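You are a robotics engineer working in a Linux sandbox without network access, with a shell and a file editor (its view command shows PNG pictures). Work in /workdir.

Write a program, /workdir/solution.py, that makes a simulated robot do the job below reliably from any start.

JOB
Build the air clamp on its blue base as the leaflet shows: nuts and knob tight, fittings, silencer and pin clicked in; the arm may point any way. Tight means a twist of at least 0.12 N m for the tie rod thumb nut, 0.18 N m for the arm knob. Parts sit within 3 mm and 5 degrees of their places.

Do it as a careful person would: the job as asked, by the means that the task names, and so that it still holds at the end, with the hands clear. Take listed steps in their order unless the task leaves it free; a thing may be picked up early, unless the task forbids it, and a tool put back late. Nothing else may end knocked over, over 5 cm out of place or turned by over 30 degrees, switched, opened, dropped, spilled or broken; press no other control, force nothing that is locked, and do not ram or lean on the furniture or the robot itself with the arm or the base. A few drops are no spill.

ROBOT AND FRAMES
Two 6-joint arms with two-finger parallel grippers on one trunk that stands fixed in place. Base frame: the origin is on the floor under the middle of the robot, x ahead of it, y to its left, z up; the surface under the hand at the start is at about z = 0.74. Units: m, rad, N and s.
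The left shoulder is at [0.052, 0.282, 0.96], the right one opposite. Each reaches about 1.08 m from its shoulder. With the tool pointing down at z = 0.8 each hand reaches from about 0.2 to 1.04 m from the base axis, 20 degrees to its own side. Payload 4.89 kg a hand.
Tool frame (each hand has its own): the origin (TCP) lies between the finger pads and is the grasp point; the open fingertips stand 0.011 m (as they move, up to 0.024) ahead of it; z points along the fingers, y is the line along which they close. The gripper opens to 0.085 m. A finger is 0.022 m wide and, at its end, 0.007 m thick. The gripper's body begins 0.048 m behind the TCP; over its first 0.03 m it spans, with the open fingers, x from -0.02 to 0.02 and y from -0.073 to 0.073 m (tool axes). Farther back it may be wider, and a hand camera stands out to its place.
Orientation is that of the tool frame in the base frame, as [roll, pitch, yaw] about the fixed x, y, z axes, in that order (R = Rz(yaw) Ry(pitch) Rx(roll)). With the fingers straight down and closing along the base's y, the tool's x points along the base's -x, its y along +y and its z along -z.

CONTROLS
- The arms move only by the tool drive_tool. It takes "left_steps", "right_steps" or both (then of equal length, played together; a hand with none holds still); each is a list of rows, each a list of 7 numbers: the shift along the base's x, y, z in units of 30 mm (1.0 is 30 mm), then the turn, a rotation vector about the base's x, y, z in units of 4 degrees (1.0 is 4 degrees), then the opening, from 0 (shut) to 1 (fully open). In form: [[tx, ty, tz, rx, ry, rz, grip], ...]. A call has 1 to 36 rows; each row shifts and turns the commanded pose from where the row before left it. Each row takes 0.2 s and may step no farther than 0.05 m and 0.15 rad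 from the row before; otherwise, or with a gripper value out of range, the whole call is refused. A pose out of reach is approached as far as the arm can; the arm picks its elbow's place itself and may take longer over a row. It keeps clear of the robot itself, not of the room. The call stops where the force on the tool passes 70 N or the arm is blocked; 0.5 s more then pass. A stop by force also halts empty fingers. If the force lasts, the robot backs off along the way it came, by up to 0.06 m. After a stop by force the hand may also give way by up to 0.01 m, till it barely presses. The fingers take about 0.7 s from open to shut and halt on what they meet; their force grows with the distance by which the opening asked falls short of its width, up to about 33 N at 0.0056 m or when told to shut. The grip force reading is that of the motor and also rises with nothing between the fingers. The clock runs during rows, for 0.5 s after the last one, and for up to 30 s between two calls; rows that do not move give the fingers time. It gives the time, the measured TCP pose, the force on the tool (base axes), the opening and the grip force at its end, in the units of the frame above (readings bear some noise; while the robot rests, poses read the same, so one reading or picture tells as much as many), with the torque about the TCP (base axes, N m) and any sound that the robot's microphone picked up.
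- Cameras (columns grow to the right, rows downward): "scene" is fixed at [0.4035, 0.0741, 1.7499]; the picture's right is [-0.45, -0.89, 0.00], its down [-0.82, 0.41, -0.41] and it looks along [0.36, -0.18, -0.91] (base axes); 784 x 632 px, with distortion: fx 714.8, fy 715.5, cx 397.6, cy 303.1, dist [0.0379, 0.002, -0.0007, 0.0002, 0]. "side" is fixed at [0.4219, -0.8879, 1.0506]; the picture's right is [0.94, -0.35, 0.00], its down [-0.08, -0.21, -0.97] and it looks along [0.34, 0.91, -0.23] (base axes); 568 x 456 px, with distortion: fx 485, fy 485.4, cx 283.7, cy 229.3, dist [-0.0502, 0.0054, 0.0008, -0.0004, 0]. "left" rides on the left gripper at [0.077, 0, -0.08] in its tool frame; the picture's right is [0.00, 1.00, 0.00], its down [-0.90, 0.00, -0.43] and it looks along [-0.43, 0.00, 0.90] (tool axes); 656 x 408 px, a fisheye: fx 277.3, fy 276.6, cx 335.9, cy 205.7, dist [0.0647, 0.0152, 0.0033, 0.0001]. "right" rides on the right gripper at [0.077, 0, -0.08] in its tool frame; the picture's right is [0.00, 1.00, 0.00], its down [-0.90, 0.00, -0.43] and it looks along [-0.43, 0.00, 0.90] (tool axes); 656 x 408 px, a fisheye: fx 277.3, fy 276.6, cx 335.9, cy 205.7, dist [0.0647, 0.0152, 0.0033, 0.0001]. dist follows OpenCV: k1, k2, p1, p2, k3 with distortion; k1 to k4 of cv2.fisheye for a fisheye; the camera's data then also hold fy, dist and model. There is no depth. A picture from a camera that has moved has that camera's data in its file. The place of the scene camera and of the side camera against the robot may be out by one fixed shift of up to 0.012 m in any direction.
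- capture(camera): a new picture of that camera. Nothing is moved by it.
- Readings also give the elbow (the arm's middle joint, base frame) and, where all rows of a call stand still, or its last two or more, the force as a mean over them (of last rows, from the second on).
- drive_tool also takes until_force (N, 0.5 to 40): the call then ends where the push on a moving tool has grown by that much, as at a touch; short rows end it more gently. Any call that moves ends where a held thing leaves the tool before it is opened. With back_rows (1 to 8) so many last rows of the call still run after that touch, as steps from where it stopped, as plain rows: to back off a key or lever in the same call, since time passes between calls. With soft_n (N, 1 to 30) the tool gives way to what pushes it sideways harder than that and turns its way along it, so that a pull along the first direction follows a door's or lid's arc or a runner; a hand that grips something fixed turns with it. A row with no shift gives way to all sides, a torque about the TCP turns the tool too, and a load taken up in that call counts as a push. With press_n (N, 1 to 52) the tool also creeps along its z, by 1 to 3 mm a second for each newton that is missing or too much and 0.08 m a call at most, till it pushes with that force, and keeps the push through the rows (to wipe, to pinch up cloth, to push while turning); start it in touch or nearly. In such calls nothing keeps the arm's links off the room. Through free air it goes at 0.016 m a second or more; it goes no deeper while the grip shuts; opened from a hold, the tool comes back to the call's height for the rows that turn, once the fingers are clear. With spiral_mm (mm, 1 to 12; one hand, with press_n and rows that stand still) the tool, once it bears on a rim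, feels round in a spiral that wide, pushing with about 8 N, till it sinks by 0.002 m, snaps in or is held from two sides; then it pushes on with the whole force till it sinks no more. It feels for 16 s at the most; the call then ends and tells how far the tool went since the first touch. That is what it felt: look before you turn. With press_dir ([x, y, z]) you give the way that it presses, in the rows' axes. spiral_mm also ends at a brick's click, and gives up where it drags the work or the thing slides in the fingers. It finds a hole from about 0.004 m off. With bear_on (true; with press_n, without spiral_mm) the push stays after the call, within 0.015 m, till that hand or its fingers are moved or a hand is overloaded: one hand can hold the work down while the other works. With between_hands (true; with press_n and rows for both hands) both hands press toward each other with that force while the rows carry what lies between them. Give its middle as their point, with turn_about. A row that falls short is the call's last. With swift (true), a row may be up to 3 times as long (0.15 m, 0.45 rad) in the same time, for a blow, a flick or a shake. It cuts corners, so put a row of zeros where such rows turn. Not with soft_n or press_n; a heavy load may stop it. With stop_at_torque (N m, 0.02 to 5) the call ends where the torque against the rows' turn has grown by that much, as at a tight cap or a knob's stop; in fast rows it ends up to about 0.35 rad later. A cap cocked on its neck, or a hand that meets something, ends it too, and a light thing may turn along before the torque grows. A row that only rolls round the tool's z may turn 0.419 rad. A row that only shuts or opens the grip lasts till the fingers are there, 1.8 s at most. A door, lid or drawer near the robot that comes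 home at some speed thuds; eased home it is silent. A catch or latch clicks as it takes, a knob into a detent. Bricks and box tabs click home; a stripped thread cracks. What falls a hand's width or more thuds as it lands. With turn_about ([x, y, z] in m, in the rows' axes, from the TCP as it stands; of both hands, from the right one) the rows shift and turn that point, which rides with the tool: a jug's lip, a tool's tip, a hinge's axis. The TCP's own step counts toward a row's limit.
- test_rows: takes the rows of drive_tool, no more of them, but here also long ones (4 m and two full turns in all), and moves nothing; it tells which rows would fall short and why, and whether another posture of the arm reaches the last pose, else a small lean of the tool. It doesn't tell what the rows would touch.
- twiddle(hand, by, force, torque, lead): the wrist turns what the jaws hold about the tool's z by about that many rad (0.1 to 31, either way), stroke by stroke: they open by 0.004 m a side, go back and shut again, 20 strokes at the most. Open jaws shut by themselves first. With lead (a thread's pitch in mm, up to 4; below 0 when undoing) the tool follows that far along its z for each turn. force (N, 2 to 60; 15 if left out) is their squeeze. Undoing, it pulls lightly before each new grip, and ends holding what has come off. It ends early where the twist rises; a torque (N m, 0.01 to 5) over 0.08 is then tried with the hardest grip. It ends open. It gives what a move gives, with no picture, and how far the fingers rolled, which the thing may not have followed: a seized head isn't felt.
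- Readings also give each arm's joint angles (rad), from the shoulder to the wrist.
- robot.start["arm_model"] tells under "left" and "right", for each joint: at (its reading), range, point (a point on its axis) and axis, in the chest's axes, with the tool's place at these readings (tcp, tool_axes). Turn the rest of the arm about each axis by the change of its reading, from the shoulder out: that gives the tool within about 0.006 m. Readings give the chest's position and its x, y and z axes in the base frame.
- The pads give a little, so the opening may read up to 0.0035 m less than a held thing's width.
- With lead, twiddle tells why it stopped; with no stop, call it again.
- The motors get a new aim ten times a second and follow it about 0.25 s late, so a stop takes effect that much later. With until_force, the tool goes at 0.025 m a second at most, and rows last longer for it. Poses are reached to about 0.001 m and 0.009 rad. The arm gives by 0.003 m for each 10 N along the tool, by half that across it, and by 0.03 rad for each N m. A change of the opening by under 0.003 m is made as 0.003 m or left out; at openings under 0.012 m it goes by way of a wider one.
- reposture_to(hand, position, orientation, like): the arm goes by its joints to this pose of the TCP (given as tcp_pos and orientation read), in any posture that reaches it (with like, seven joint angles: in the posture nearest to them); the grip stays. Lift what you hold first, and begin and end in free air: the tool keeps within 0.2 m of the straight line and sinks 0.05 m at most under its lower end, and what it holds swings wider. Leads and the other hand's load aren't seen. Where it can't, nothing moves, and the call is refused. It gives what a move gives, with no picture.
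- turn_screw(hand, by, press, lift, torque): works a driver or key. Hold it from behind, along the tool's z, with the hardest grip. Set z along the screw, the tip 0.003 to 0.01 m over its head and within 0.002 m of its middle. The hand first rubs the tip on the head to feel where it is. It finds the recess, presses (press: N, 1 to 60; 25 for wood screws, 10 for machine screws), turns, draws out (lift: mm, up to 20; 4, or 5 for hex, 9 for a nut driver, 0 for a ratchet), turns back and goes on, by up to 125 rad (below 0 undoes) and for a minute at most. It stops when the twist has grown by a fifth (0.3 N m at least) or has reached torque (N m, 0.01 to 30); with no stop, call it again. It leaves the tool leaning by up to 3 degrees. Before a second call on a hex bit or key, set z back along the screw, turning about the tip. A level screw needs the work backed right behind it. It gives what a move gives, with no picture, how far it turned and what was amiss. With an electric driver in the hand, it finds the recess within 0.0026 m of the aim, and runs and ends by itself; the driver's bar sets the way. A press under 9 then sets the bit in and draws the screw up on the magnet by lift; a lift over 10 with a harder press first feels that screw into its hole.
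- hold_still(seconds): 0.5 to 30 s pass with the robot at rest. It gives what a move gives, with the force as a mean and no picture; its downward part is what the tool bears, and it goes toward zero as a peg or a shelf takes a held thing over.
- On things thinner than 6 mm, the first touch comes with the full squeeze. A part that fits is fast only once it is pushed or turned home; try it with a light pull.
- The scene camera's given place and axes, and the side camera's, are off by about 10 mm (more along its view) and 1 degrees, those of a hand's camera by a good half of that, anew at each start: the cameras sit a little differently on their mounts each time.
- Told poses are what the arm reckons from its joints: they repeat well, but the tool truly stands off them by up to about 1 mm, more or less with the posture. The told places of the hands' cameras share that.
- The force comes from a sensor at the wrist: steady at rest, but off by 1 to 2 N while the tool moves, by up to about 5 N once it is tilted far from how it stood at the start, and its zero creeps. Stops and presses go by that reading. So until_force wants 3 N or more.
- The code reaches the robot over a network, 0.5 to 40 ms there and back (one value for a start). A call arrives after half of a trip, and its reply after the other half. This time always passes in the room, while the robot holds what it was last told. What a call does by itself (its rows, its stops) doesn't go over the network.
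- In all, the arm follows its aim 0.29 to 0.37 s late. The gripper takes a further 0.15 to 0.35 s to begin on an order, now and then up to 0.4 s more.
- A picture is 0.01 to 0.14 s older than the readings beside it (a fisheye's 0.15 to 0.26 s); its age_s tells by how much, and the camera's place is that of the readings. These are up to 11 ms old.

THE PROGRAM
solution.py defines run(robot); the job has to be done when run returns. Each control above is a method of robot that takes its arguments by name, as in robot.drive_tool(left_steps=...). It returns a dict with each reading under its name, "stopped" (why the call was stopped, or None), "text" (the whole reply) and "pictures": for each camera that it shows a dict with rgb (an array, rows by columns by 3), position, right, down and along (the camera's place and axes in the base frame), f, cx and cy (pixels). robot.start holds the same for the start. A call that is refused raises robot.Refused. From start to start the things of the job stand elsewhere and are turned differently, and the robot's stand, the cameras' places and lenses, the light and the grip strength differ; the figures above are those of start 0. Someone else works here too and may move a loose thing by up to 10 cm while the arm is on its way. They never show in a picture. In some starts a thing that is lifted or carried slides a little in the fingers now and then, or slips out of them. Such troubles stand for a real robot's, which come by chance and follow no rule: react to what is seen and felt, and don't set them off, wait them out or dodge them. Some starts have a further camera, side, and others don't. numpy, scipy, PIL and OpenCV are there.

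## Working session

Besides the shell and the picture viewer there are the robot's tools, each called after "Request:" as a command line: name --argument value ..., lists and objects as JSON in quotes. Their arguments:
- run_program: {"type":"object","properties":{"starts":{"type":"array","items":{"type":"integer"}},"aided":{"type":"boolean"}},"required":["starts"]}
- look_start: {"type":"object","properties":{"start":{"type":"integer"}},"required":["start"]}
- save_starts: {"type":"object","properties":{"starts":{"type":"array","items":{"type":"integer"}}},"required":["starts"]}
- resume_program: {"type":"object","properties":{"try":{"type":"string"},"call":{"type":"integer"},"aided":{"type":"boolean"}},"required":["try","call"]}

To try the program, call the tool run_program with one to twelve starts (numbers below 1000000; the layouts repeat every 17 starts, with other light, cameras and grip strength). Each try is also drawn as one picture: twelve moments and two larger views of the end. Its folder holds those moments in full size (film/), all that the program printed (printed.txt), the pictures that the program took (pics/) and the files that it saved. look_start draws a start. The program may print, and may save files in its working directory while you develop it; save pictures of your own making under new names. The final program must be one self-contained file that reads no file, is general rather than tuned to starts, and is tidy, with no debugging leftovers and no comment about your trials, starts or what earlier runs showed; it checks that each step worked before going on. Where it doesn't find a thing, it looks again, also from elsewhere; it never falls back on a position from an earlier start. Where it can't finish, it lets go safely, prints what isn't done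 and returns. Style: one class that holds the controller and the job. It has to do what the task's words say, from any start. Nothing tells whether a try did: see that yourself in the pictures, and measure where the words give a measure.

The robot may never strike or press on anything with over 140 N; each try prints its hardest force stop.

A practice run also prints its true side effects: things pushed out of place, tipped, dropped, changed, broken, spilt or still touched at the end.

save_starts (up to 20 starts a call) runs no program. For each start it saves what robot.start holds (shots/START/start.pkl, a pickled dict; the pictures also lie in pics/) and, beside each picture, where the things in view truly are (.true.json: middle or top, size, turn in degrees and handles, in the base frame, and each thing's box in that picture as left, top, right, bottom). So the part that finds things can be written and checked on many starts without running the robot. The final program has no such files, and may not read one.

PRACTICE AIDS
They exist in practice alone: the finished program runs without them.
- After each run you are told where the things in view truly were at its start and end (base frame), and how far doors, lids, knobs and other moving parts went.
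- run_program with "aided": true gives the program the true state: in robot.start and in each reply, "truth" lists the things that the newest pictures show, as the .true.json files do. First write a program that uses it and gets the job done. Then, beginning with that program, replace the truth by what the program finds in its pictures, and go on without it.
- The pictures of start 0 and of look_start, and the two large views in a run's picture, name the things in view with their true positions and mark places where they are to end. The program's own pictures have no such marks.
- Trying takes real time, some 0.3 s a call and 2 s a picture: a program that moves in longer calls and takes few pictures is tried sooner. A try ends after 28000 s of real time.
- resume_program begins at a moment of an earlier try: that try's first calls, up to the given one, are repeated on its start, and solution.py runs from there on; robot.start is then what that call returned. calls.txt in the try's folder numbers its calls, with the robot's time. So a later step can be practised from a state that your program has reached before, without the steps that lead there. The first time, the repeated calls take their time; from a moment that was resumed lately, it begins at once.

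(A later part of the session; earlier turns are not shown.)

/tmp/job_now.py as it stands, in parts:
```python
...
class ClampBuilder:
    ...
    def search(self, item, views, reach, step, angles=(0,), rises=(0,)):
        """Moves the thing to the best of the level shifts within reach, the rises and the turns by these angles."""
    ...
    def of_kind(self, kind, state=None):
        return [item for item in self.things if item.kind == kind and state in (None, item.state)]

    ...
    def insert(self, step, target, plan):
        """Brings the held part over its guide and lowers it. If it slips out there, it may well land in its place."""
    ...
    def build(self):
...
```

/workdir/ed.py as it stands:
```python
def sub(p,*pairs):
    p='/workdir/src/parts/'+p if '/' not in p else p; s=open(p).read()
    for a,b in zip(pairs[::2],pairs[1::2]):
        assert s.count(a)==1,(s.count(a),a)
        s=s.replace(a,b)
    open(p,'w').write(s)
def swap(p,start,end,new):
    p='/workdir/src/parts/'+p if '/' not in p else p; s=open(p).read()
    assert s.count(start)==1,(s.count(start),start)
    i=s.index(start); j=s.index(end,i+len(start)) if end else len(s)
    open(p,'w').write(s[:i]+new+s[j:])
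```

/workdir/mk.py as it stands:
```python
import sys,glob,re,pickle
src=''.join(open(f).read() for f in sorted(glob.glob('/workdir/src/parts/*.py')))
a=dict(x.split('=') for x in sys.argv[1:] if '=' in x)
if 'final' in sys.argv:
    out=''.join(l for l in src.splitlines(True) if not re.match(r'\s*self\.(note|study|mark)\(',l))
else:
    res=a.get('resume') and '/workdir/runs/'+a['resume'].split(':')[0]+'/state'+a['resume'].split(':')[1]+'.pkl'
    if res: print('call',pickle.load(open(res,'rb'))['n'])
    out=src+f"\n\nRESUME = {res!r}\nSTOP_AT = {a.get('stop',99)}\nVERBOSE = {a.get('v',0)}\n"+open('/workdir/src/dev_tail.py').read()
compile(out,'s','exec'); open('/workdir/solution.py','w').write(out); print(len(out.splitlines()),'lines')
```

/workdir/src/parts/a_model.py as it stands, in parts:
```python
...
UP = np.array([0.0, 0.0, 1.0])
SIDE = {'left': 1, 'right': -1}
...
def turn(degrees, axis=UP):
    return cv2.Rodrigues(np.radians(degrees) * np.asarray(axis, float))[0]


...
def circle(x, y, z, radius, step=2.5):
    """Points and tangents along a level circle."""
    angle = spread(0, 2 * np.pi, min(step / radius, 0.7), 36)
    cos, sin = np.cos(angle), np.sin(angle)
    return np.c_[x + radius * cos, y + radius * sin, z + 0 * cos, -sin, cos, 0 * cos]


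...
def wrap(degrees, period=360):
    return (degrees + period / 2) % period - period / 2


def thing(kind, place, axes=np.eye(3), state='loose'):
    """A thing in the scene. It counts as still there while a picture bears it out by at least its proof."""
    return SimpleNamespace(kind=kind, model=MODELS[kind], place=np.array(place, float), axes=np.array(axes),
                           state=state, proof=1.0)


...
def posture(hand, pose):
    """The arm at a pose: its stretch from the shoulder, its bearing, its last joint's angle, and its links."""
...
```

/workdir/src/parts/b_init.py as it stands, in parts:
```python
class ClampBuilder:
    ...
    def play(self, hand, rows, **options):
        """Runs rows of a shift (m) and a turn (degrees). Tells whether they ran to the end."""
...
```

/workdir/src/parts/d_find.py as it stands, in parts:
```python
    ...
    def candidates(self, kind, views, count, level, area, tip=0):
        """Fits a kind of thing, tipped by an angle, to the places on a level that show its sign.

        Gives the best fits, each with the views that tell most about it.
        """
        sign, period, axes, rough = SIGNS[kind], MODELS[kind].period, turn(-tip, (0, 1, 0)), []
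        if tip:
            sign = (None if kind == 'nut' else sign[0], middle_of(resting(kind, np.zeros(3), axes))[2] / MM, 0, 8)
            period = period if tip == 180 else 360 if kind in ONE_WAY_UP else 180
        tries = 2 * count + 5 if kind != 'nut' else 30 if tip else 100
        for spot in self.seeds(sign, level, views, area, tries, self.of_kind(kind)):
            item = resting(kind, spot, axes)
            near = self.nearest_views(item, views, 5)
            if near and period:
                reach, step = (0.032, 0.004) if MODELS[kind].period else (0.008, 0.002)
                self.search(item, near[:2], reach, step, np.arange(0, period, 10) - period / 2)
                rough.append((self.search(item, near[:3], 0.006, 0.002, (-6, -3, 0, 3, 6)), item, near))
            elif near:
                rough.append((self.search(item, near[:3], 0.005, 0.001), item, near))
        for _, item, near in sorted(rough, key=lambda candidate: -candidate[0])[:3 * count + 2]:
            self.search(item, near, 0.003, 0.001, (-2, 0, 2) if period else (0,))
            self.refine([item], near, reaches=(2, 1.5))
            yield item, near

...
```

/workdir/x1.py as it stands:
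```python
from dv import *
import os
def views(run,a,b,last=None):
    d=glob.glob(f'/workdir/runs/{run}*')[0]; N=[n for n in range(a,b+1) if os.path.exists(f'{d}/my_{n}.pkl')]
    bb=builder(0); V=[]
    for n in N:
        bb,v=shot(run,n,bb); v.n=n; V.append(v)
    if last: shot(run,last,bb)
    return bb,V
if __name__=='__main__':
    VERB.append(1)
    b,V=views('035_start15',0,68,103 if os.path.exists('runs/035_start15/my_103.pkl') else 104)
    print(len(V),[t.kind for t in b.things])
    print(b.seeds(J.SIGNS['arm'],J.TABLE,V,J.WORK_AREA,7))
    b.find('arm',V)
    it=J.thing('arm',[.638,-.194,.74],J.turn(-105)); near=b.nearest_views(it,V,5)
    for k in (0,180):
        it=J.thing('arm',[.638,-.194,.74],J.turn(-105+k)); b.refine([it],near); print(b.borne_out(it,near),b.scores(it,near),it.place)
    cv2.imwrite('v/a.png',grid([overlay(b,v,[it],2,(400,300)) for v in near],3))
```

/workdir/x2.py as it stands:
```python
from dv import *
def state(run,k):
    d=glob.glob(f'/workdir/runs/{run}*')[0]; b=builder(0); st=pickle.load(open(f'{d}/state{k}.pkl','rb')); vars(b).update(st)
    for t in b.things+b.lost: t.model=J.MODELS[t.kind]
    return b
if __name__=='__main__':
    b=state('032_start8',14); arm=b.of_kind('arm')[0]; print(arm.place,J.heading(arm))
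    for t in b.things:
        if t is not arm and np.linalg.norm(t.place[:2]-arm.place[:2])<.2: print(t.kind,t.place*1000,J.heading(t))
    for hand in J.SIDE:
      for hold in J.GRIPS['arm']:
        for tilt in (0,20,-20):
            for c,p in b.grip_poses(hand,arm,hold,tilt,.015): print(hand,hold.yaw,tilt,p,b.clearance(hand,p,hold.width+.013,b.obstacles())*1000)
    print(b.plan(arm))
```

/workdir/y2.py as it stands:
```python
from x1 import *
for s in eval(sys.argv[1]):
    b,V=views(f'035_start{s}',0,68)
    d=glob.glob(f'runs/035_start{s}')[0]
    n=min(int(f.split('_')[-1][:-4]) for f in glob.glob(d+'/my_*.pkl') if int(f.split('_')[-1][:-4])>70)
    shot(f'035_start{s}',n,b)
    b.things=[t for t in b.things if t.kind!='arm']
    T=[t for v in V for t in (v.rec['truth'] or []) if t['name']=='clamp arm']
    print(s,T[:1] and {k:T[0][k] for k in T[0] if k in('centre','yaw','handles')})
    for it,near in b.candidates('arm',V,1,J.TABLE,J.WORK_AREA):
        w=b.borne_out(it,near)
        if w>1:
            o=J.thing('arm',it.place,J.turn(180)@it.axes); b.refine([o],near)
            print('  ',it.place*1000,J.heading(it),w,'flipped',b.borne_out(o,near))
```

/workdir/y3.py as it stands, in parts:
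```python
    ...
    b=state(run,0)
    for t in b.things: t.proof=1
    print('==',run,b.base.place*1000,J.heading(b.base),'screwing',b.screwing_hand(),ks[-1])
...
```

```bash
cd /workdir; cat > /tmp/e.py <<'E'
import sys; sys.path.insert(0,'/workdir')
from ed import *
sub('d_find.py',"""                self.search(item, near[:2], reach, step, np.arange(0, period, 10) - period / 2)
                rough.append((self.search(item, near[:3], 0.006, 0.002, (-6, -3, 0, 3, 6)), item, near))
""","""                self.search(item, near[:2], reach, step, np.arange(0, period, 10) - period / 2)
                for end_for_end in range(0, period, 180):
                    twin = thing(kind, item.place, item.axes)
                    rough.append((self.search(twin, near[:3], 0.006, 0.002, end_for_end + np.arange(-6, 7, 3)), twin, near))
""")
E
python /tmp/e.py; sed -i "s/^    for t in b.things: t.proof=1/    for l in b.lost: b.things.append(next(t for t in state(run,1).things if t.kind==l.kind and not any(np.linalg.norm(t.place-o.place)<.01 for o in b.things)))\n    for t in b.things: t.proof=1/" y3.py; python y2.py "[13]"; (python y3.py "['032_start%d'%i for i in (1,2,3,4)]" > /tmp/a.txt 2>&1 &) ; python y3.py "['032_start%d'%i for i in (5,6,7,8)]" > /tmp/b.txt 2>&1; sleep 20; cat /tmp/a.txt /tmp/b.txt | cut -c1-200 | grep -v "^[0-9] \|^1[0-2] "
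```

```text
13 {'centre': [0.651, 0.0, 0.747], 'yaw': -10.0}
   [650.93   -0.163 740.   ] -9.805985497169871 2.719568005596188 flipped 1.9045107718460663
   [651.036  -0.182 740.   ] 170.22105102391458 1.8996594247372651 flipped 2.7195621014439686
== 032_start1 [864.185  39.913 740.   ] -0.0036057685784586617 screwing left 15
shadow 0
13 nut 1.5 right [ 0.001 10.   ] [-0.004 10.   ] short 0  screw left [-30.004   0.   ] 1s
14 arm 1.4 left [24.386  5.   ] [-100.    5.] short 0   0s
15 knob 0.4 left [-30.   0.] [-15.004   0.   ] short 0  screw left [-15.004   0.   ] 1s
16 silencer 2.5 left [-45.22  18.  ] [-0.004 18.   ] short 0  click left [-0.004 14.   ] 8s
17 fitting 1.8 left [-30.  14.] [-15.004  14.   ] short 0  click left [-0.004 14.   ] 13s
18 fitting 1.8 left [-30.  14.] [-0.004 14.   ] short 0  click left [-0.004 14.   ] 12s
19 pin 0.9 right [-15.001   3.   ] [14.996  3.   ] short 0  click right [14.996  3.   ] 1s
== 032_start2 [ 863.585 -110.709  740.   ] -0.012937659857346566 screwing right 19
shadow 0
13 nut 1.2 right [30.  7.] [-15.013   7.   ] short 0  screw right [-30.013   0.   ] 1s
14 arm 0.4 right [-36.37   0.  ] [100.   0.] short 0   0s
15 knob 0.0 right [0.001 0.   ] [14.987  0.   ] short 0  screw right [14.987  0.   ] 1s
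16 silencer 2.3 right [-15.197  18.   ] [-0.013 18.   ] short 0  click right [-0.013 14.   ] 9s
== 032_start5 [ 864.267 -160.578  740.   ] -0.004323672663061541 screwing right 12
shadow 1
13 nut 2.5 right [30.001 18.   ] [14.996 18.   ] short 0  screw right [-30.004   0.   ] 1s
14 arm 0.5 right [58.073  0.   ] [-80.   0.] short 0   0s
15 knob 0.0 right [15.001  0.   ] [14.996  0.   ] short 0  screw right [14.996  0.   ] 1s
16 silencer 2.3 right [-14.855  18.   ] [-0.004 18.   ] short 0  click right [-0.004 14.   ] 7s
17 fitting 1.8 right [-15.  14.] [-0.004 14.   ] short 0  click right [-0.004 14.   ] 10s
18 fitting 1.8 right [-15.  10.] [14.996 10.   ] short 0  click right [-0.004 14.   ] 7s
19 pin 0.0 right [-15.   0.] [14.996  0.   ] short 0  click right [14.996  0.   ] 1s
== 032_start6 [ 864.532 -159.674  740.   ] 0.05243780501685383 screwing right 14
shadow 0
13 nut 2.1 right [ 0.001 14.   ] [ 0.052 14.   ] short 0  screw right [-29.948   0.   ] 1s
Traceback (most recent call last):
  File "/workdir/y3.py", line 16, in <module>
    try: p=b.choose(st)
           ~~~~~~~~^^^^
  File "/tmp/job_now.py", line 1510, in choose
    plan = self.best_plan(items) or self.make_way(items)
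                                    ~~~~~~~~~~~~~^^^^^^^
  File "/tmp/job_now.py", line 1493, in make_way
    others = [other for other in present if other.state == 'loose' and other.kind != items[0].kind]
                                                                                     ~~~~~^^^
IndexError: list index out of range
```

```bash
cd /workdir; cat /tmp/a.txt | tail -32 | cut -c1-150| grep -v "^[0-9] \|^1[0-2] "; python - <<'E'
from x2 import *
for r in ('032_start6','032_start8'):
    b=state(r,0); print([(t.kind,t.state) for t in b.things if t.kind=='arm'],b.lost, len(b.things))
    b=state(r,14); print([(t.kind,t.state,t.place) for t in b.things if t.kind=='arm'])
E
grep -n "stock\|find arm" runs/032_start6/log.txt | cut -c1-100
```

```text
13 nut 1.5 right [ 0.001 10.   ] [-0.004 10.   ] short 0  screw left [-30.004   0.   ] 1s
14 arm 1.4 left [24.386  5.   ] [-100.    5.] short 0   0s
15 knob 0.4 left [-30.   0.] [-15.004   0.   ] short 0  screw left [-15.004   0.   ] 1s
16 silencer 2.5 left [-45.22  18.  ] [-0.004 18.   ] short 0  click left [-0.004 14.   ] 8s
17 fitting 1.8 left [-30.  14.] [-15.004  14.   ] short 0  click left [-0.004 14.   ] 13s
18 fitting 1.8 left [-30.  14.] [-0.004 14.   ] short 0  click left [-0.004 14.   ] 12s
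19 pin 0.9 right [-15.001   3.   ] [14.996  3.   ] short 0  click right [14.996  3.   ] 1s
== 032_start2 [ 863.585 -110.709  740.   ] -0.012937659857346566 screwing right 19
shadow 0
13 nut 1.2 right [30.  7.] [-15.013   7.   ] short 0  screw right [-30.013   0.   ] 1s
14 arm 0.4 right [-36.37   0.  ] [100.   0.] short 0   0s
15 knob 0.0 right [0.001 0.   ] [14.987  0.   ] short 0  screw right [14.987  0.   ] 1s
16 silencer 2.3 right [-15.197  18.   ] [-0.013 18.   ] short 0  click right [-0.013 14.   ] 9s
[] [] 23
[]
[] [] 23
[]
42:[68 131s r175] find arm [0.51, 0.48, 0.26, 0.19]
52:[68 131s r238] stock {'arm': 1} {'left': ([[-0.001, -0.004, -0.002],       [-0.01 ,  0.006,  0.  
70:[101 223s r319] find arm [0.48, 0.31, 0.17, 0.11, 0.08]
71:[101 223s r321] stock {'arm': 1} {'left': ([[-0.001, -0.004, -0.002],       [-0.008,  0.006, -0. 
```

```bash
cd /workdir; cat > fake.py <<'E'
"""kinematic stand-in robot: exercises control flow and routes offline"""
from x2 import *
from scipy.spatial.transform import Rotation as Ro
class Fake:
    class Refused(Exception): pass
    def __init__(s,b):
        s.b=b; s.r=dict(b.readings); s.n=0; s.rows=0; s.strokes=0; s.yaw={}
        for h in J.SIDE:
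            s.set(h,b.aims[h].place,b.aims[h].axes,0); s.r[h+'_opening']=b.asked[h]
    def set(s,h,p,R,about):
        yaw=about+J.wrap(np.degrees(np.arctan2(-R[0,1],R[1,1]))-about); s.yaw[h]=yaw
        pose=np.r_[p,yaw,np.degrees(np.arctan2(-R[2,0],-R[2,2]))]; a=J.posture(h,pose)
        q=np.zeros(7); q[0]=-J.SIDE[h]*np.radians(a.bearing); q[6]=J.SIDE[h]*np.radians(yaw-a.bearing)
        s.r.update({h+'_tcp_pos':np.array(p),h+'_orientation':Ro.from_matrix(R).as_euler('xyz'),h+'_joint angles':q})
        if a.stretch>0.812 or abs(yaw-a.bearing)>175: print('   !! reach',h,pose,a.stretch,yaw-a.bearing)
    def drive_tool(s,left_steps=None,right_steps=None,**o):
        h='left' if left_steps else 'right'; rows=np.array(left_steps or right_steps); s.n+=1; s.rows+=len(rows); b=s.b
        assert len(rows)<=36 and np.linalg.norm(rows[:,:3],axis=1).max()*.03<=.05 and rows[:,6].min()>=0 and rows[:,6].max()<=1
        s.r=dict(s.r); s.r.update(stopped=None,text='',heard='')
        if o.get('until_force') and rows[0,6]==0 and not b.held: rows=rows[:-1]; s.r['stopped']='touch'
        if o.get('stop_at_torque'):
            s.strokes+=1
            if s.strokes>=7: rows=rows[:len(rows)//2]; s.r['stopped']='torque'
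            if s.strokes>=8: s.strokes=0
        if o.get('press_n'): s.r['heard']='a snap'
        for row in rows:
            R=Ro.from_euler('xyz',s.r[h+'_orientation']).as_matrix(); w=np.radians(row[3:6]*4)
            assert np.linalg.norm(w)<=.15 or (np.linalg.norm(w)<=.419 and np.linalg.norm(np.cross(w,R[:,2]))<.01),w
            s.set(h,s.r[h+'_tcp_pos']+row[:3]*.03,cv2.Rodrigues(w)[0]@R,s.yaw[h])
        g=rows[-1,6]*.085; s.r[h+'_opening']=max(g,s.width-.001) if s.width and g<s.width else g
        return s.r
def prepared(run,k=0):
    b=state(run,k)
    for t in b.things: t.proof=1
    if not b.of_kind('arm'): b.things.append(J.thing('arm',[.7,.1,.74],J.turn(40)))
    f=b.robot=Fake(b); b.readings=f.r; f.width=0
    def wrapm(name,pre):
        g=getattr(b,name); setattr(b,name,lambda *a:(pre(*a),g(*a))[1])
    wrapm('reach_for',lambda p,*a:setattr(f,'width',p.hold.width)); wrapm('align_square',lambda *a:setattr(f,'width',.009)); wrapm('click',lambda *a:setattr(f,'width',0))
    b.look=lambda h:None; b.confirm=lambda *a:True; b.slide_seen=lambda:0; b.follow_base=b.check_seated=lambda *a:None
    b.measure_arm=lambda:b.circle(b.of_kind('arm')[0].place); b.survey=lambda:None
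    b.mark=lambda:None
    b.note=lambda *w: (w[0] in('TROUBLE','shadowed','set down') or w[0]=='route' and w[1]<0) and print('  ',b.done,*w,flush=True)
    return b
if __name__=='__main__':
    for i in eval(sys.argv[1]):
        b=prepared(f'032_start{i}'); t=time.time(); b.build(); print(i,'calls',b.robot.n,'rows',b.robot.rows,round(time.time()-t),'s',flush=True)
E
(timeout 500 python fake.py "[1,2,3,4]" > /tmp/a.txt 2>&1 &) ; timeout 500 python fake.py "[5,6,7,8]" > /tmp/b.txt 2>&1; sleep 10; cat /tmp/a.txt /tmp/b.txt | cut -c1-200 | head -80
```

```text
Traceback (most recent call last):
  File "/workdir/fake.py", line 47, in <module>
    b=prepared(f'032_start{i}'); t=time.time(); b.build(); print(i,'calls',b.robot.n,'rows',b.robot.rows,round(time.time()-t),'s',flush=True)
                                                ~~~~~~~^^
  File "/tmp/job_now.py", line 1616, in build
    self.persist(self.mount, STEPS[self.done])
    ~~~~~~~~~~~~^^^^^^^^^^^^^^^^^^^^^^^^^^^^^^
  File "/tmp/job_now.py", line 1591, in persist
    return action(*arguments)
  File "/tmp/job_now.py", line 1568, in mount
    (self.screw if step.finish == 'screw' else self.click)(self.placed)
    ~~~~~~~~~~~~~~~~~~~~~~~~~~~~~~~~~~~~~~~~~~~~~~~~~~~~~~^^^^^^^^^^^^^
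  File "/tmp/job_now.py", line 1426, in screw
    self.turn_down(plan)
    ~~~~~~~~~~~~~~^^^^^^
  File "/tmp/job_now.py", line 1376, in turn_down
    self.roll(hand, STROKE_END, sink=sink)
    ~~~~~~~~~^^^^^^^^^^^^^^^^^^^^^^^^^^^^^
  File "/tmp/job_now.py", line 544, in roll
    return self.play(hand, [np.r_[-sink * UP, 0, 0, 0]] * (sink > 0) + rows, **options)
                           ~~~~~~~~~~~~~~~~~~~~~~~~~~~~~^~~~~~~~~~~~
TypeError: can't multiply sequence by non-int of type 'numpy.bool'

12 nut 2.4 right [-0. 14.] [29.999 14.   ] short 0  screw left [29.999  0.   ] 2s
13 nut 3.7 right [15. 26.] [14.999 26.   ] short 0  screw left [-30.001   0.   ] 1s
14 arm 1.0 right [33.012  7.   ] [80.  7.] short 0   0s
15 knob 1.2 left [-44.999   5.   ] [-15.001   5.   ] short 0  screw left [-15.001   0.   ] 1s
16 silencer 2.5 left [-44.955  18.   ] [-0.001 18.   ] short 0  click left [-0.001 14.   ] 13s
17 fitting 1.8 left [-29.999  14.   ] [-15.001  14.   ] short 0  click left [-0.001 14.   ] 16s
Traceback (most recent call last):
  File "/workdir/fake.py", line 47, in <module>
    b=prepared(f'032_start{i}'); t=time.time(); b.build(); print(i,'calls',b.robot.n,'rows',b.robot.rows,round(time.time()-t),'s',flush=True)
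                                                ~~~~~~~^^
  File "/tmp/job_now.py", line 1616, in build
    self.persist(self.mount, STEPS[self.done])
    ~~~~~~~~~~~~^^^^^^^^^^^^^^^^^^^^^^^^^^^^^^
  File "/tmp/job_now.py", line 1591, in persist
    return action(*arguments)
  File "/tmp/job_now.py", line 1568, in mount
    (self.screw if step.finish == 'screw' else self.click)(self.placed)
    ~~~~~~~~~~~~~~~~~~~~~~~~~~~~~~~~~~~~~~~~~~~~~~~~~~~~~~^^^^^^^^^^^^^
  File "/tmp/job_now.py", line 1426, in screw
    self.turn_down(plan)
    ~~~~~~~~~~~~~~^^^^^^
  File "/tmp/job_now.py", line 1376, in turn_down
    self.roll(hand, STROKE_END, sink=sink)
    ~~~~~~~~~^^^^^^^^^^^^^^^^^^^^^^^^^^^^^
  File "/tmp/job_now.py", line 544, in roll
    return self.play(hand, [np.r_[-sink * UP, 0, 0, 0]] * (sink > 0) + rows, **options)
                           ~~~~~~~~~~~~~~~~~~~~~~~~~~~~~^~~~~~~~~~~~
TypeError: can't multiply sequence by non-int of type 'numpy.bool'
```

```bash
cd /workdir; pkill -f "python y3.py"; cat > /tmp/e.py <<'E'
import sys; sys.path.insert(0,'/workdir')
from ed import *
sub('b_init.py',"""        return self.play(hand, [np.r_[-sink * UP, 0, 0, 0]] * (sink > 0) + rows, **options)
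""","""        return self.play(hand, [np.r_[-sink * UP, 0, 0, 0], *rows] if sink else rows, **options)
""")
E
python /tmp/e.py; (timeout 560 python fake.py "[1,2,3,4]" > /tmp/a2.txt 2>&1 &) ; timeout 560 python fake.py "[5,6,7,8]" > /tmp/b2.txt 2>&1; sleep 10; cat /tmp/a2.txt /tmp/b2.txt | cut -c1-200 | head -80
```

```text
   !! reach left [ 0.881  0.005  0.881 11.589  3.737] 0.813654241580071 30.565681342646247
   !! reach left [ 0.881  0.005  0.881 32.458  2.309] 0.8214961835499655 51.40992627397203
   !! reach left [ 0.881  0.005  0.881 53.373  0.576] 0.8264265776310298 71.99088612057734
   !! reach left [ 0.881  0.005  0.881 74.3   -1.234] 0.8258885121086448 92.44500173740292
   !! reach left [ 0.881  0.005  0.881 95.201 -2.88 ] 0.8201429192819781 112.96849731130756
   !! reach left [  0.881   0.005   0.881 116.05   -4.146] 0.8121559885747232 133.7258972009516
   !! reach left [  0.881   0.005   0.881 114.776  -4.083] 0.8126326286205329 132.44719073773945
   !! reach left [ 0.881  0.005  0.881 92.646 -2.695] 0.8210450848667269 110.4464581692998
   !! reach left [ 0.881  0.005  0.881 70.459 -0.907] 0.8264270527454488 88.69048786885595
   !! reach left [ 0.881  0.005  0.881 48.25   1.017] 0.8256682599987237 66.97146414767158
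   !! reach left [ 0.881  0.005  0.881 26.066  2.788] 0.8192317394121955 45.063054382487906
   !! reach left [  0.881   0.005   0.881 -84.361   2.911] 0.8199845870742036 -66.59892599393534
   !! reach left [   0.881    0.005    0.881 -106.541    1.163] 0.8260225848699579 -88.3777113602404
   !! reach left [   0.881    0.005    0.881 -128.75    -0.759] 0.8261526980330478 -110.08760683746847
   !! reach left [   0.881    0.005    0.881 -150.939   -2.568] 0.8203210670817456 -131.9597848115551
   !! reach left [   0.881    0.005    0.88  -150.984   -2.571] 0.8201379942007897 -132.00450432740158
   !! reach left [   0.881    0.005    0.88  -128.84    -0.767] 0.8259710577362069 -110.17599652287605
   !! reach left [   0.881    0.005    0.88  -106.676    1.151] 0.8258741780397908 -88.50997963825078
   !! reach left [  0.881   0.005   0.88  -84.541   2.898] 0.8198817307701535 -66.77676366770129
   !! reach left [ 0.881  0.005  0.88  25.661  2.818] 0.8189144716267682 44.659721716887226
   !! reach left [ 0.881  0.005  0.88  47.799  1.055] 0.8254173245636692 66.52897604198229
   !! reach left [ 0.881  0.005  0.88  69.963 -0.864] 0.8263135178114013 88.20567537640598
   !! reach left [ 0.881  0.005  0.88  92.105 -2.655] 0.8210622671184947 109.91387345952009
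   !! reach left [  0.881   0.005   0.88  114.192  -4.053] 0.8126866745316399 131.86201702052742
   !! reach left [  0.881   0.005   0.88  114.193  -4.053] 0.8126864204175714 131.86268979091173
   !! reach left [ 0.881  0.005  0.88  92.107 -2.655] 0.8210618074615085 109.91520020866106
   !! reach left [ 0.881  0.005  0.88  69.965 -0.864] 0.8263132975838156 88.20765192410914
   !! reach left [ 0.881  0.005  0.88  47.802  1.055] 0.8254178244487348 66.53162219365011
   !! reach left [ 0.881  0.005  0.88  25.665  2.817] 0.8189157244179059 44.66307185495148
   !! reach left [  0.881   0.005   0.88  -84.534   2.899] 0.8198792972763411 -66.77011774957181
   !! reach left [   0.881    0.005    0.88  -106.669    1.152] 0.8258730481108281 -88.50272967631199
   !! reach left [   0.881    0.005    0.88  -128.832   -0.766] 0.8259722207309526 -110.16806837365696
   !! reach left [   0.881    0.005    0.88  -150.976   -2.571] 0.8201411118508845 -131.99581355568907
   !! reach left [   0.881    0.005    0.879 -150.976   -2.571] 0.8199749483923253 -131.995820036603
   !! reach left [   0.881    0.005    0.879 -128.832   -0.766] 0.8258043655707618 -110.16808118346037
   !! reach left [   0.881    0.005    0.879 -106.669    1.152] 0.8257047822661576 -88.5027488447644
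   !! reach left [  0.881   0.005   0.879 -84.534   2.899] 0.8197121113972751 -66.77014352099053
   !! reach left [ 0.881  0.005  0.879 25.665  2.817] 0.8187498623346151 44.66301339516256
   !! reach left [ 0.881  0.005  0.879 47.802  1.055] 0.8252501486767766 66.53155806131961
   !! reach left [ 0.881  0.005  0.879 69.965 -0.864] 0.826145000710047 88.20758166521992
   !! reach left [ 0.881  0.005  0.879 92.107 -2.655] 0.8208943923385648 109.91512303613274
   !! reach left [  0.881   0.005   0.879 114.193  -4.053] 0.8125209626307563 131.86260500321737
   !! reach left [  0.881   0.005   0.879 114.193  -4.053] 0.8125209625943005 131.8626050997598
   !! reach left [ 0.881  0.005  0.879 92.107 -2.655] 0.8208943922726167 109.915123226521
   !! reach left [ 0.881  0.005  0.879 69.965 -0.864] 0.8261450006784425 88.2075819488541
   !! reach left [ 0.881  0.005  0.879 47.802  1.055] 0.8252501487484805 66.53155844104154
   !! reach left [ 0.881  0.005  0.879 25.665  2.817] 0.8187498625143405 44.66301387590601
   !! reach left [  0.881   0.005   0.879 -84.534   2.899] 0.8197121110481268 -66.77014256730115
   !! reach left [   0.881    0.005    0.879 -106.669    1.152] 0.8257047821039805 -88.50274780439608
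   !! reach left [   0.881    0.005    0.879 -128.832   -0.766] 0.8258043657375314 -110.16808004577457
   !! reach left [   0.881    0.005    0.879 -150.976   -2.571] 0.8199749488395588 -131.995818789483
   !! reach left [   0.881    0.005    0.879 -150.976   -2.571] 0.8198096534515706 -131.99581879041276
   !! reach left [   0.881    0.005    0.879 -128.832   -0.766] 0.8256373714063204 -110.16808004761224
   !! reach left [   0.881    0.005    0.879 -106.669    1.152] 0.8255373721571168 -88.50274780714595
   !! reach left [  0.881   0.005   0.879 -84.534   2.899] 0.8195457813378477 -66.77014257099826
   !! reach left [ 0.881  0.005  0.879 25.665  2.817] 0.8185848894604136 44.663013867519545
   !! reach left [ 0.881  0.005  0.879 47.802  1.055] 0.8250833446937493 66.53155843184126
   !! reach left [ 0.881  0.005  0.879 69.965 -0.864] 0.8259775543900085 88.20758193877492
   !! reach left [ 0.881  0.005  0.879 92.107 -2.655] 0.8207278146736664 109.91512321545005
   !! reach left [  0.881   0.005   0.879 114.193  -4.053] 0.812356346750268 131.8626050875964
   !! reach left [  0.881   0.005   0.879 114.193  -4.053] 0.8123563467502629 131.86260508761026
   !! reach left [ 0.881  0.005  0.879 92.107 -2.655] 0.8207278146736569 109.91512321547737
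   !! reach left [ 0.881  0.005  0.879 69.965 -0.864] 0.825977554390004 88.20758193881564
   !! reach left [ 0.881  0.005  0.879 47.802  1.055] 0.8250833446937599 66.53155843189577
   !! reach left [ 0.881  0.005  0.879 25.665  2.817] 0.8185848894604393 44.663013867588504
   !! reach left [  0.881   0.005   0.879 -84.534   2.899] 0.8195457813377974 -66.77014257086148
   !! reach left [   0.881    0.005    0.879 -106.669    1.152] 0.8255373721570932 -88.50274780699675
   !! reach left [   0.881    0.005    0.879 -128.832   -0.766] 0.8256373714063444 -110.16808004744907
   !! reach left [   0.881    0.005    0.879 -150.976   -2.571] 0.8198096534516353 -131.99581879023387
   !! reach left [   0.881    0.005    0.878 -150.976   -2.571] 0.81964522433329 -131.995818790234
   !! reach left [   0.881    0.005    0.878 -128.832   -0.766] 0.8254712365468465 -110.16808004744934
   !! reach left [   0.881    0.005    0.878 -106.669    1.152] 0.8253708216174185 -88.50274780699715
   !! reach left [  0.881   0.005   0.878 -84.534   2.899] 0.819380317756922 -66.77014257086205
   !! reach left [ 0.881  0.005  0.878 25.665  2.817] 0.8184207841050619 44.6630138675873
   !! reach left [ 0.881  0.005  0.878 47.802  1.055] 0.82491740076624 66.53155843189441
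   !! reach left [ 0.881  0.005  0.878 69.965 -0.864] 0.8258109670352761 88.20758193881417
   !! reach left [ 0.881  0.005  0.878 92.107 -2.655] 0.8205621018536441 109.91512321547576
   !! reach left [  0.881   0.005   0.878 114.193  -4.053] 0.812192605395807 131.8626050876085
   !! reach left [  0.881   0.005   0.878 114.193  -4.053] 0.812192605395807 131.86260508760853
   !! reach left [ 0.881  0.005  0.878 92.107 -2.655] 0.8205621018536441 109.91512321547576
```

```bash
cd /workdir; cat /tmp/a2.txt /tmp/b2.txt | grep -v "reach left \[ *0.88[0-9]* *0.00" | cut -c1-200 | awk '!/!! reach/ || ++n<12' | head -60; grep -c reach /tmp/a2.txt /tmp/b2.txt
```

```text
The air clamp is built.
1 calls 438 rows 3483 80 s
The air clamp is built.
2 calls 434 rows 3319 57 s
The air clamp is built.
3 calls 439 rows 3541 61 s
   !! reach right [ 0.882 -0.025  0.881 90.805  1.459] 0.815683104500924 73.92773892798185
   !! reach right [  0.882  -0.025   0.881 111.136   0.457] 0.8182452599697129 94.00452716401658
   !! reach right [  0.882  -0.025   0.881 131.472  -0.601] 0.8176163607288068 114.07115196731687
   !! reach right [  0.882  -0.025   0.881 151.801  -1.584] 0.8141092695450389 134.24284055446134
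   !! reach right [  0.882  -0.025   0.881 149.996  -1.503] 0.8145004043381245 132.44433625524044
   !! reach right [  0.882  -0.025   0.881 127.859  -0.415] 0.8179686331912156 110.50106963404224
   !! reach right [  0.882  -0.025   0.881 105.717   0.735] 0.8178484994791224 88.65989455666639
   !! reach right [ 0.882 -0.025  0.881 83.584  1.777] 0.8142007834934829 66.76875321370738
   !! reach right [  0.882  -0.025   0.881 -26.909   1.641] 0.813823764519729 -44.47111644503647
   !! reach right [  0.882  -0.025   0.881 -49.043   0.575] 0.8176725723718392 -66.43852861220495
   !! reach right [  0.882  -0.025   0.881 -71.186  -0.577] 0.8181034997646328 -88.28527063075357
   14 set down arm [  0.679  -0.074   0.768 -80.     30.   ] 0.0 0
The air clamp is built.
4 calls 444 rows 3418 59 s
The air clamp is built.
5 calls 439 rows 3482 76 s
The air clamp is built.
6 calls 432 rows 3324 50 s
The air clamp is built.
7 calls 440 rows 3571 69 s
The air clamp is built.
8 calls 442 rows 3750 71 s
/tmp/a2.txt:337
/tmp/b2.txt:251
```

```bash
cd /workdir; python mk.py
```

```text
1731 lines
```

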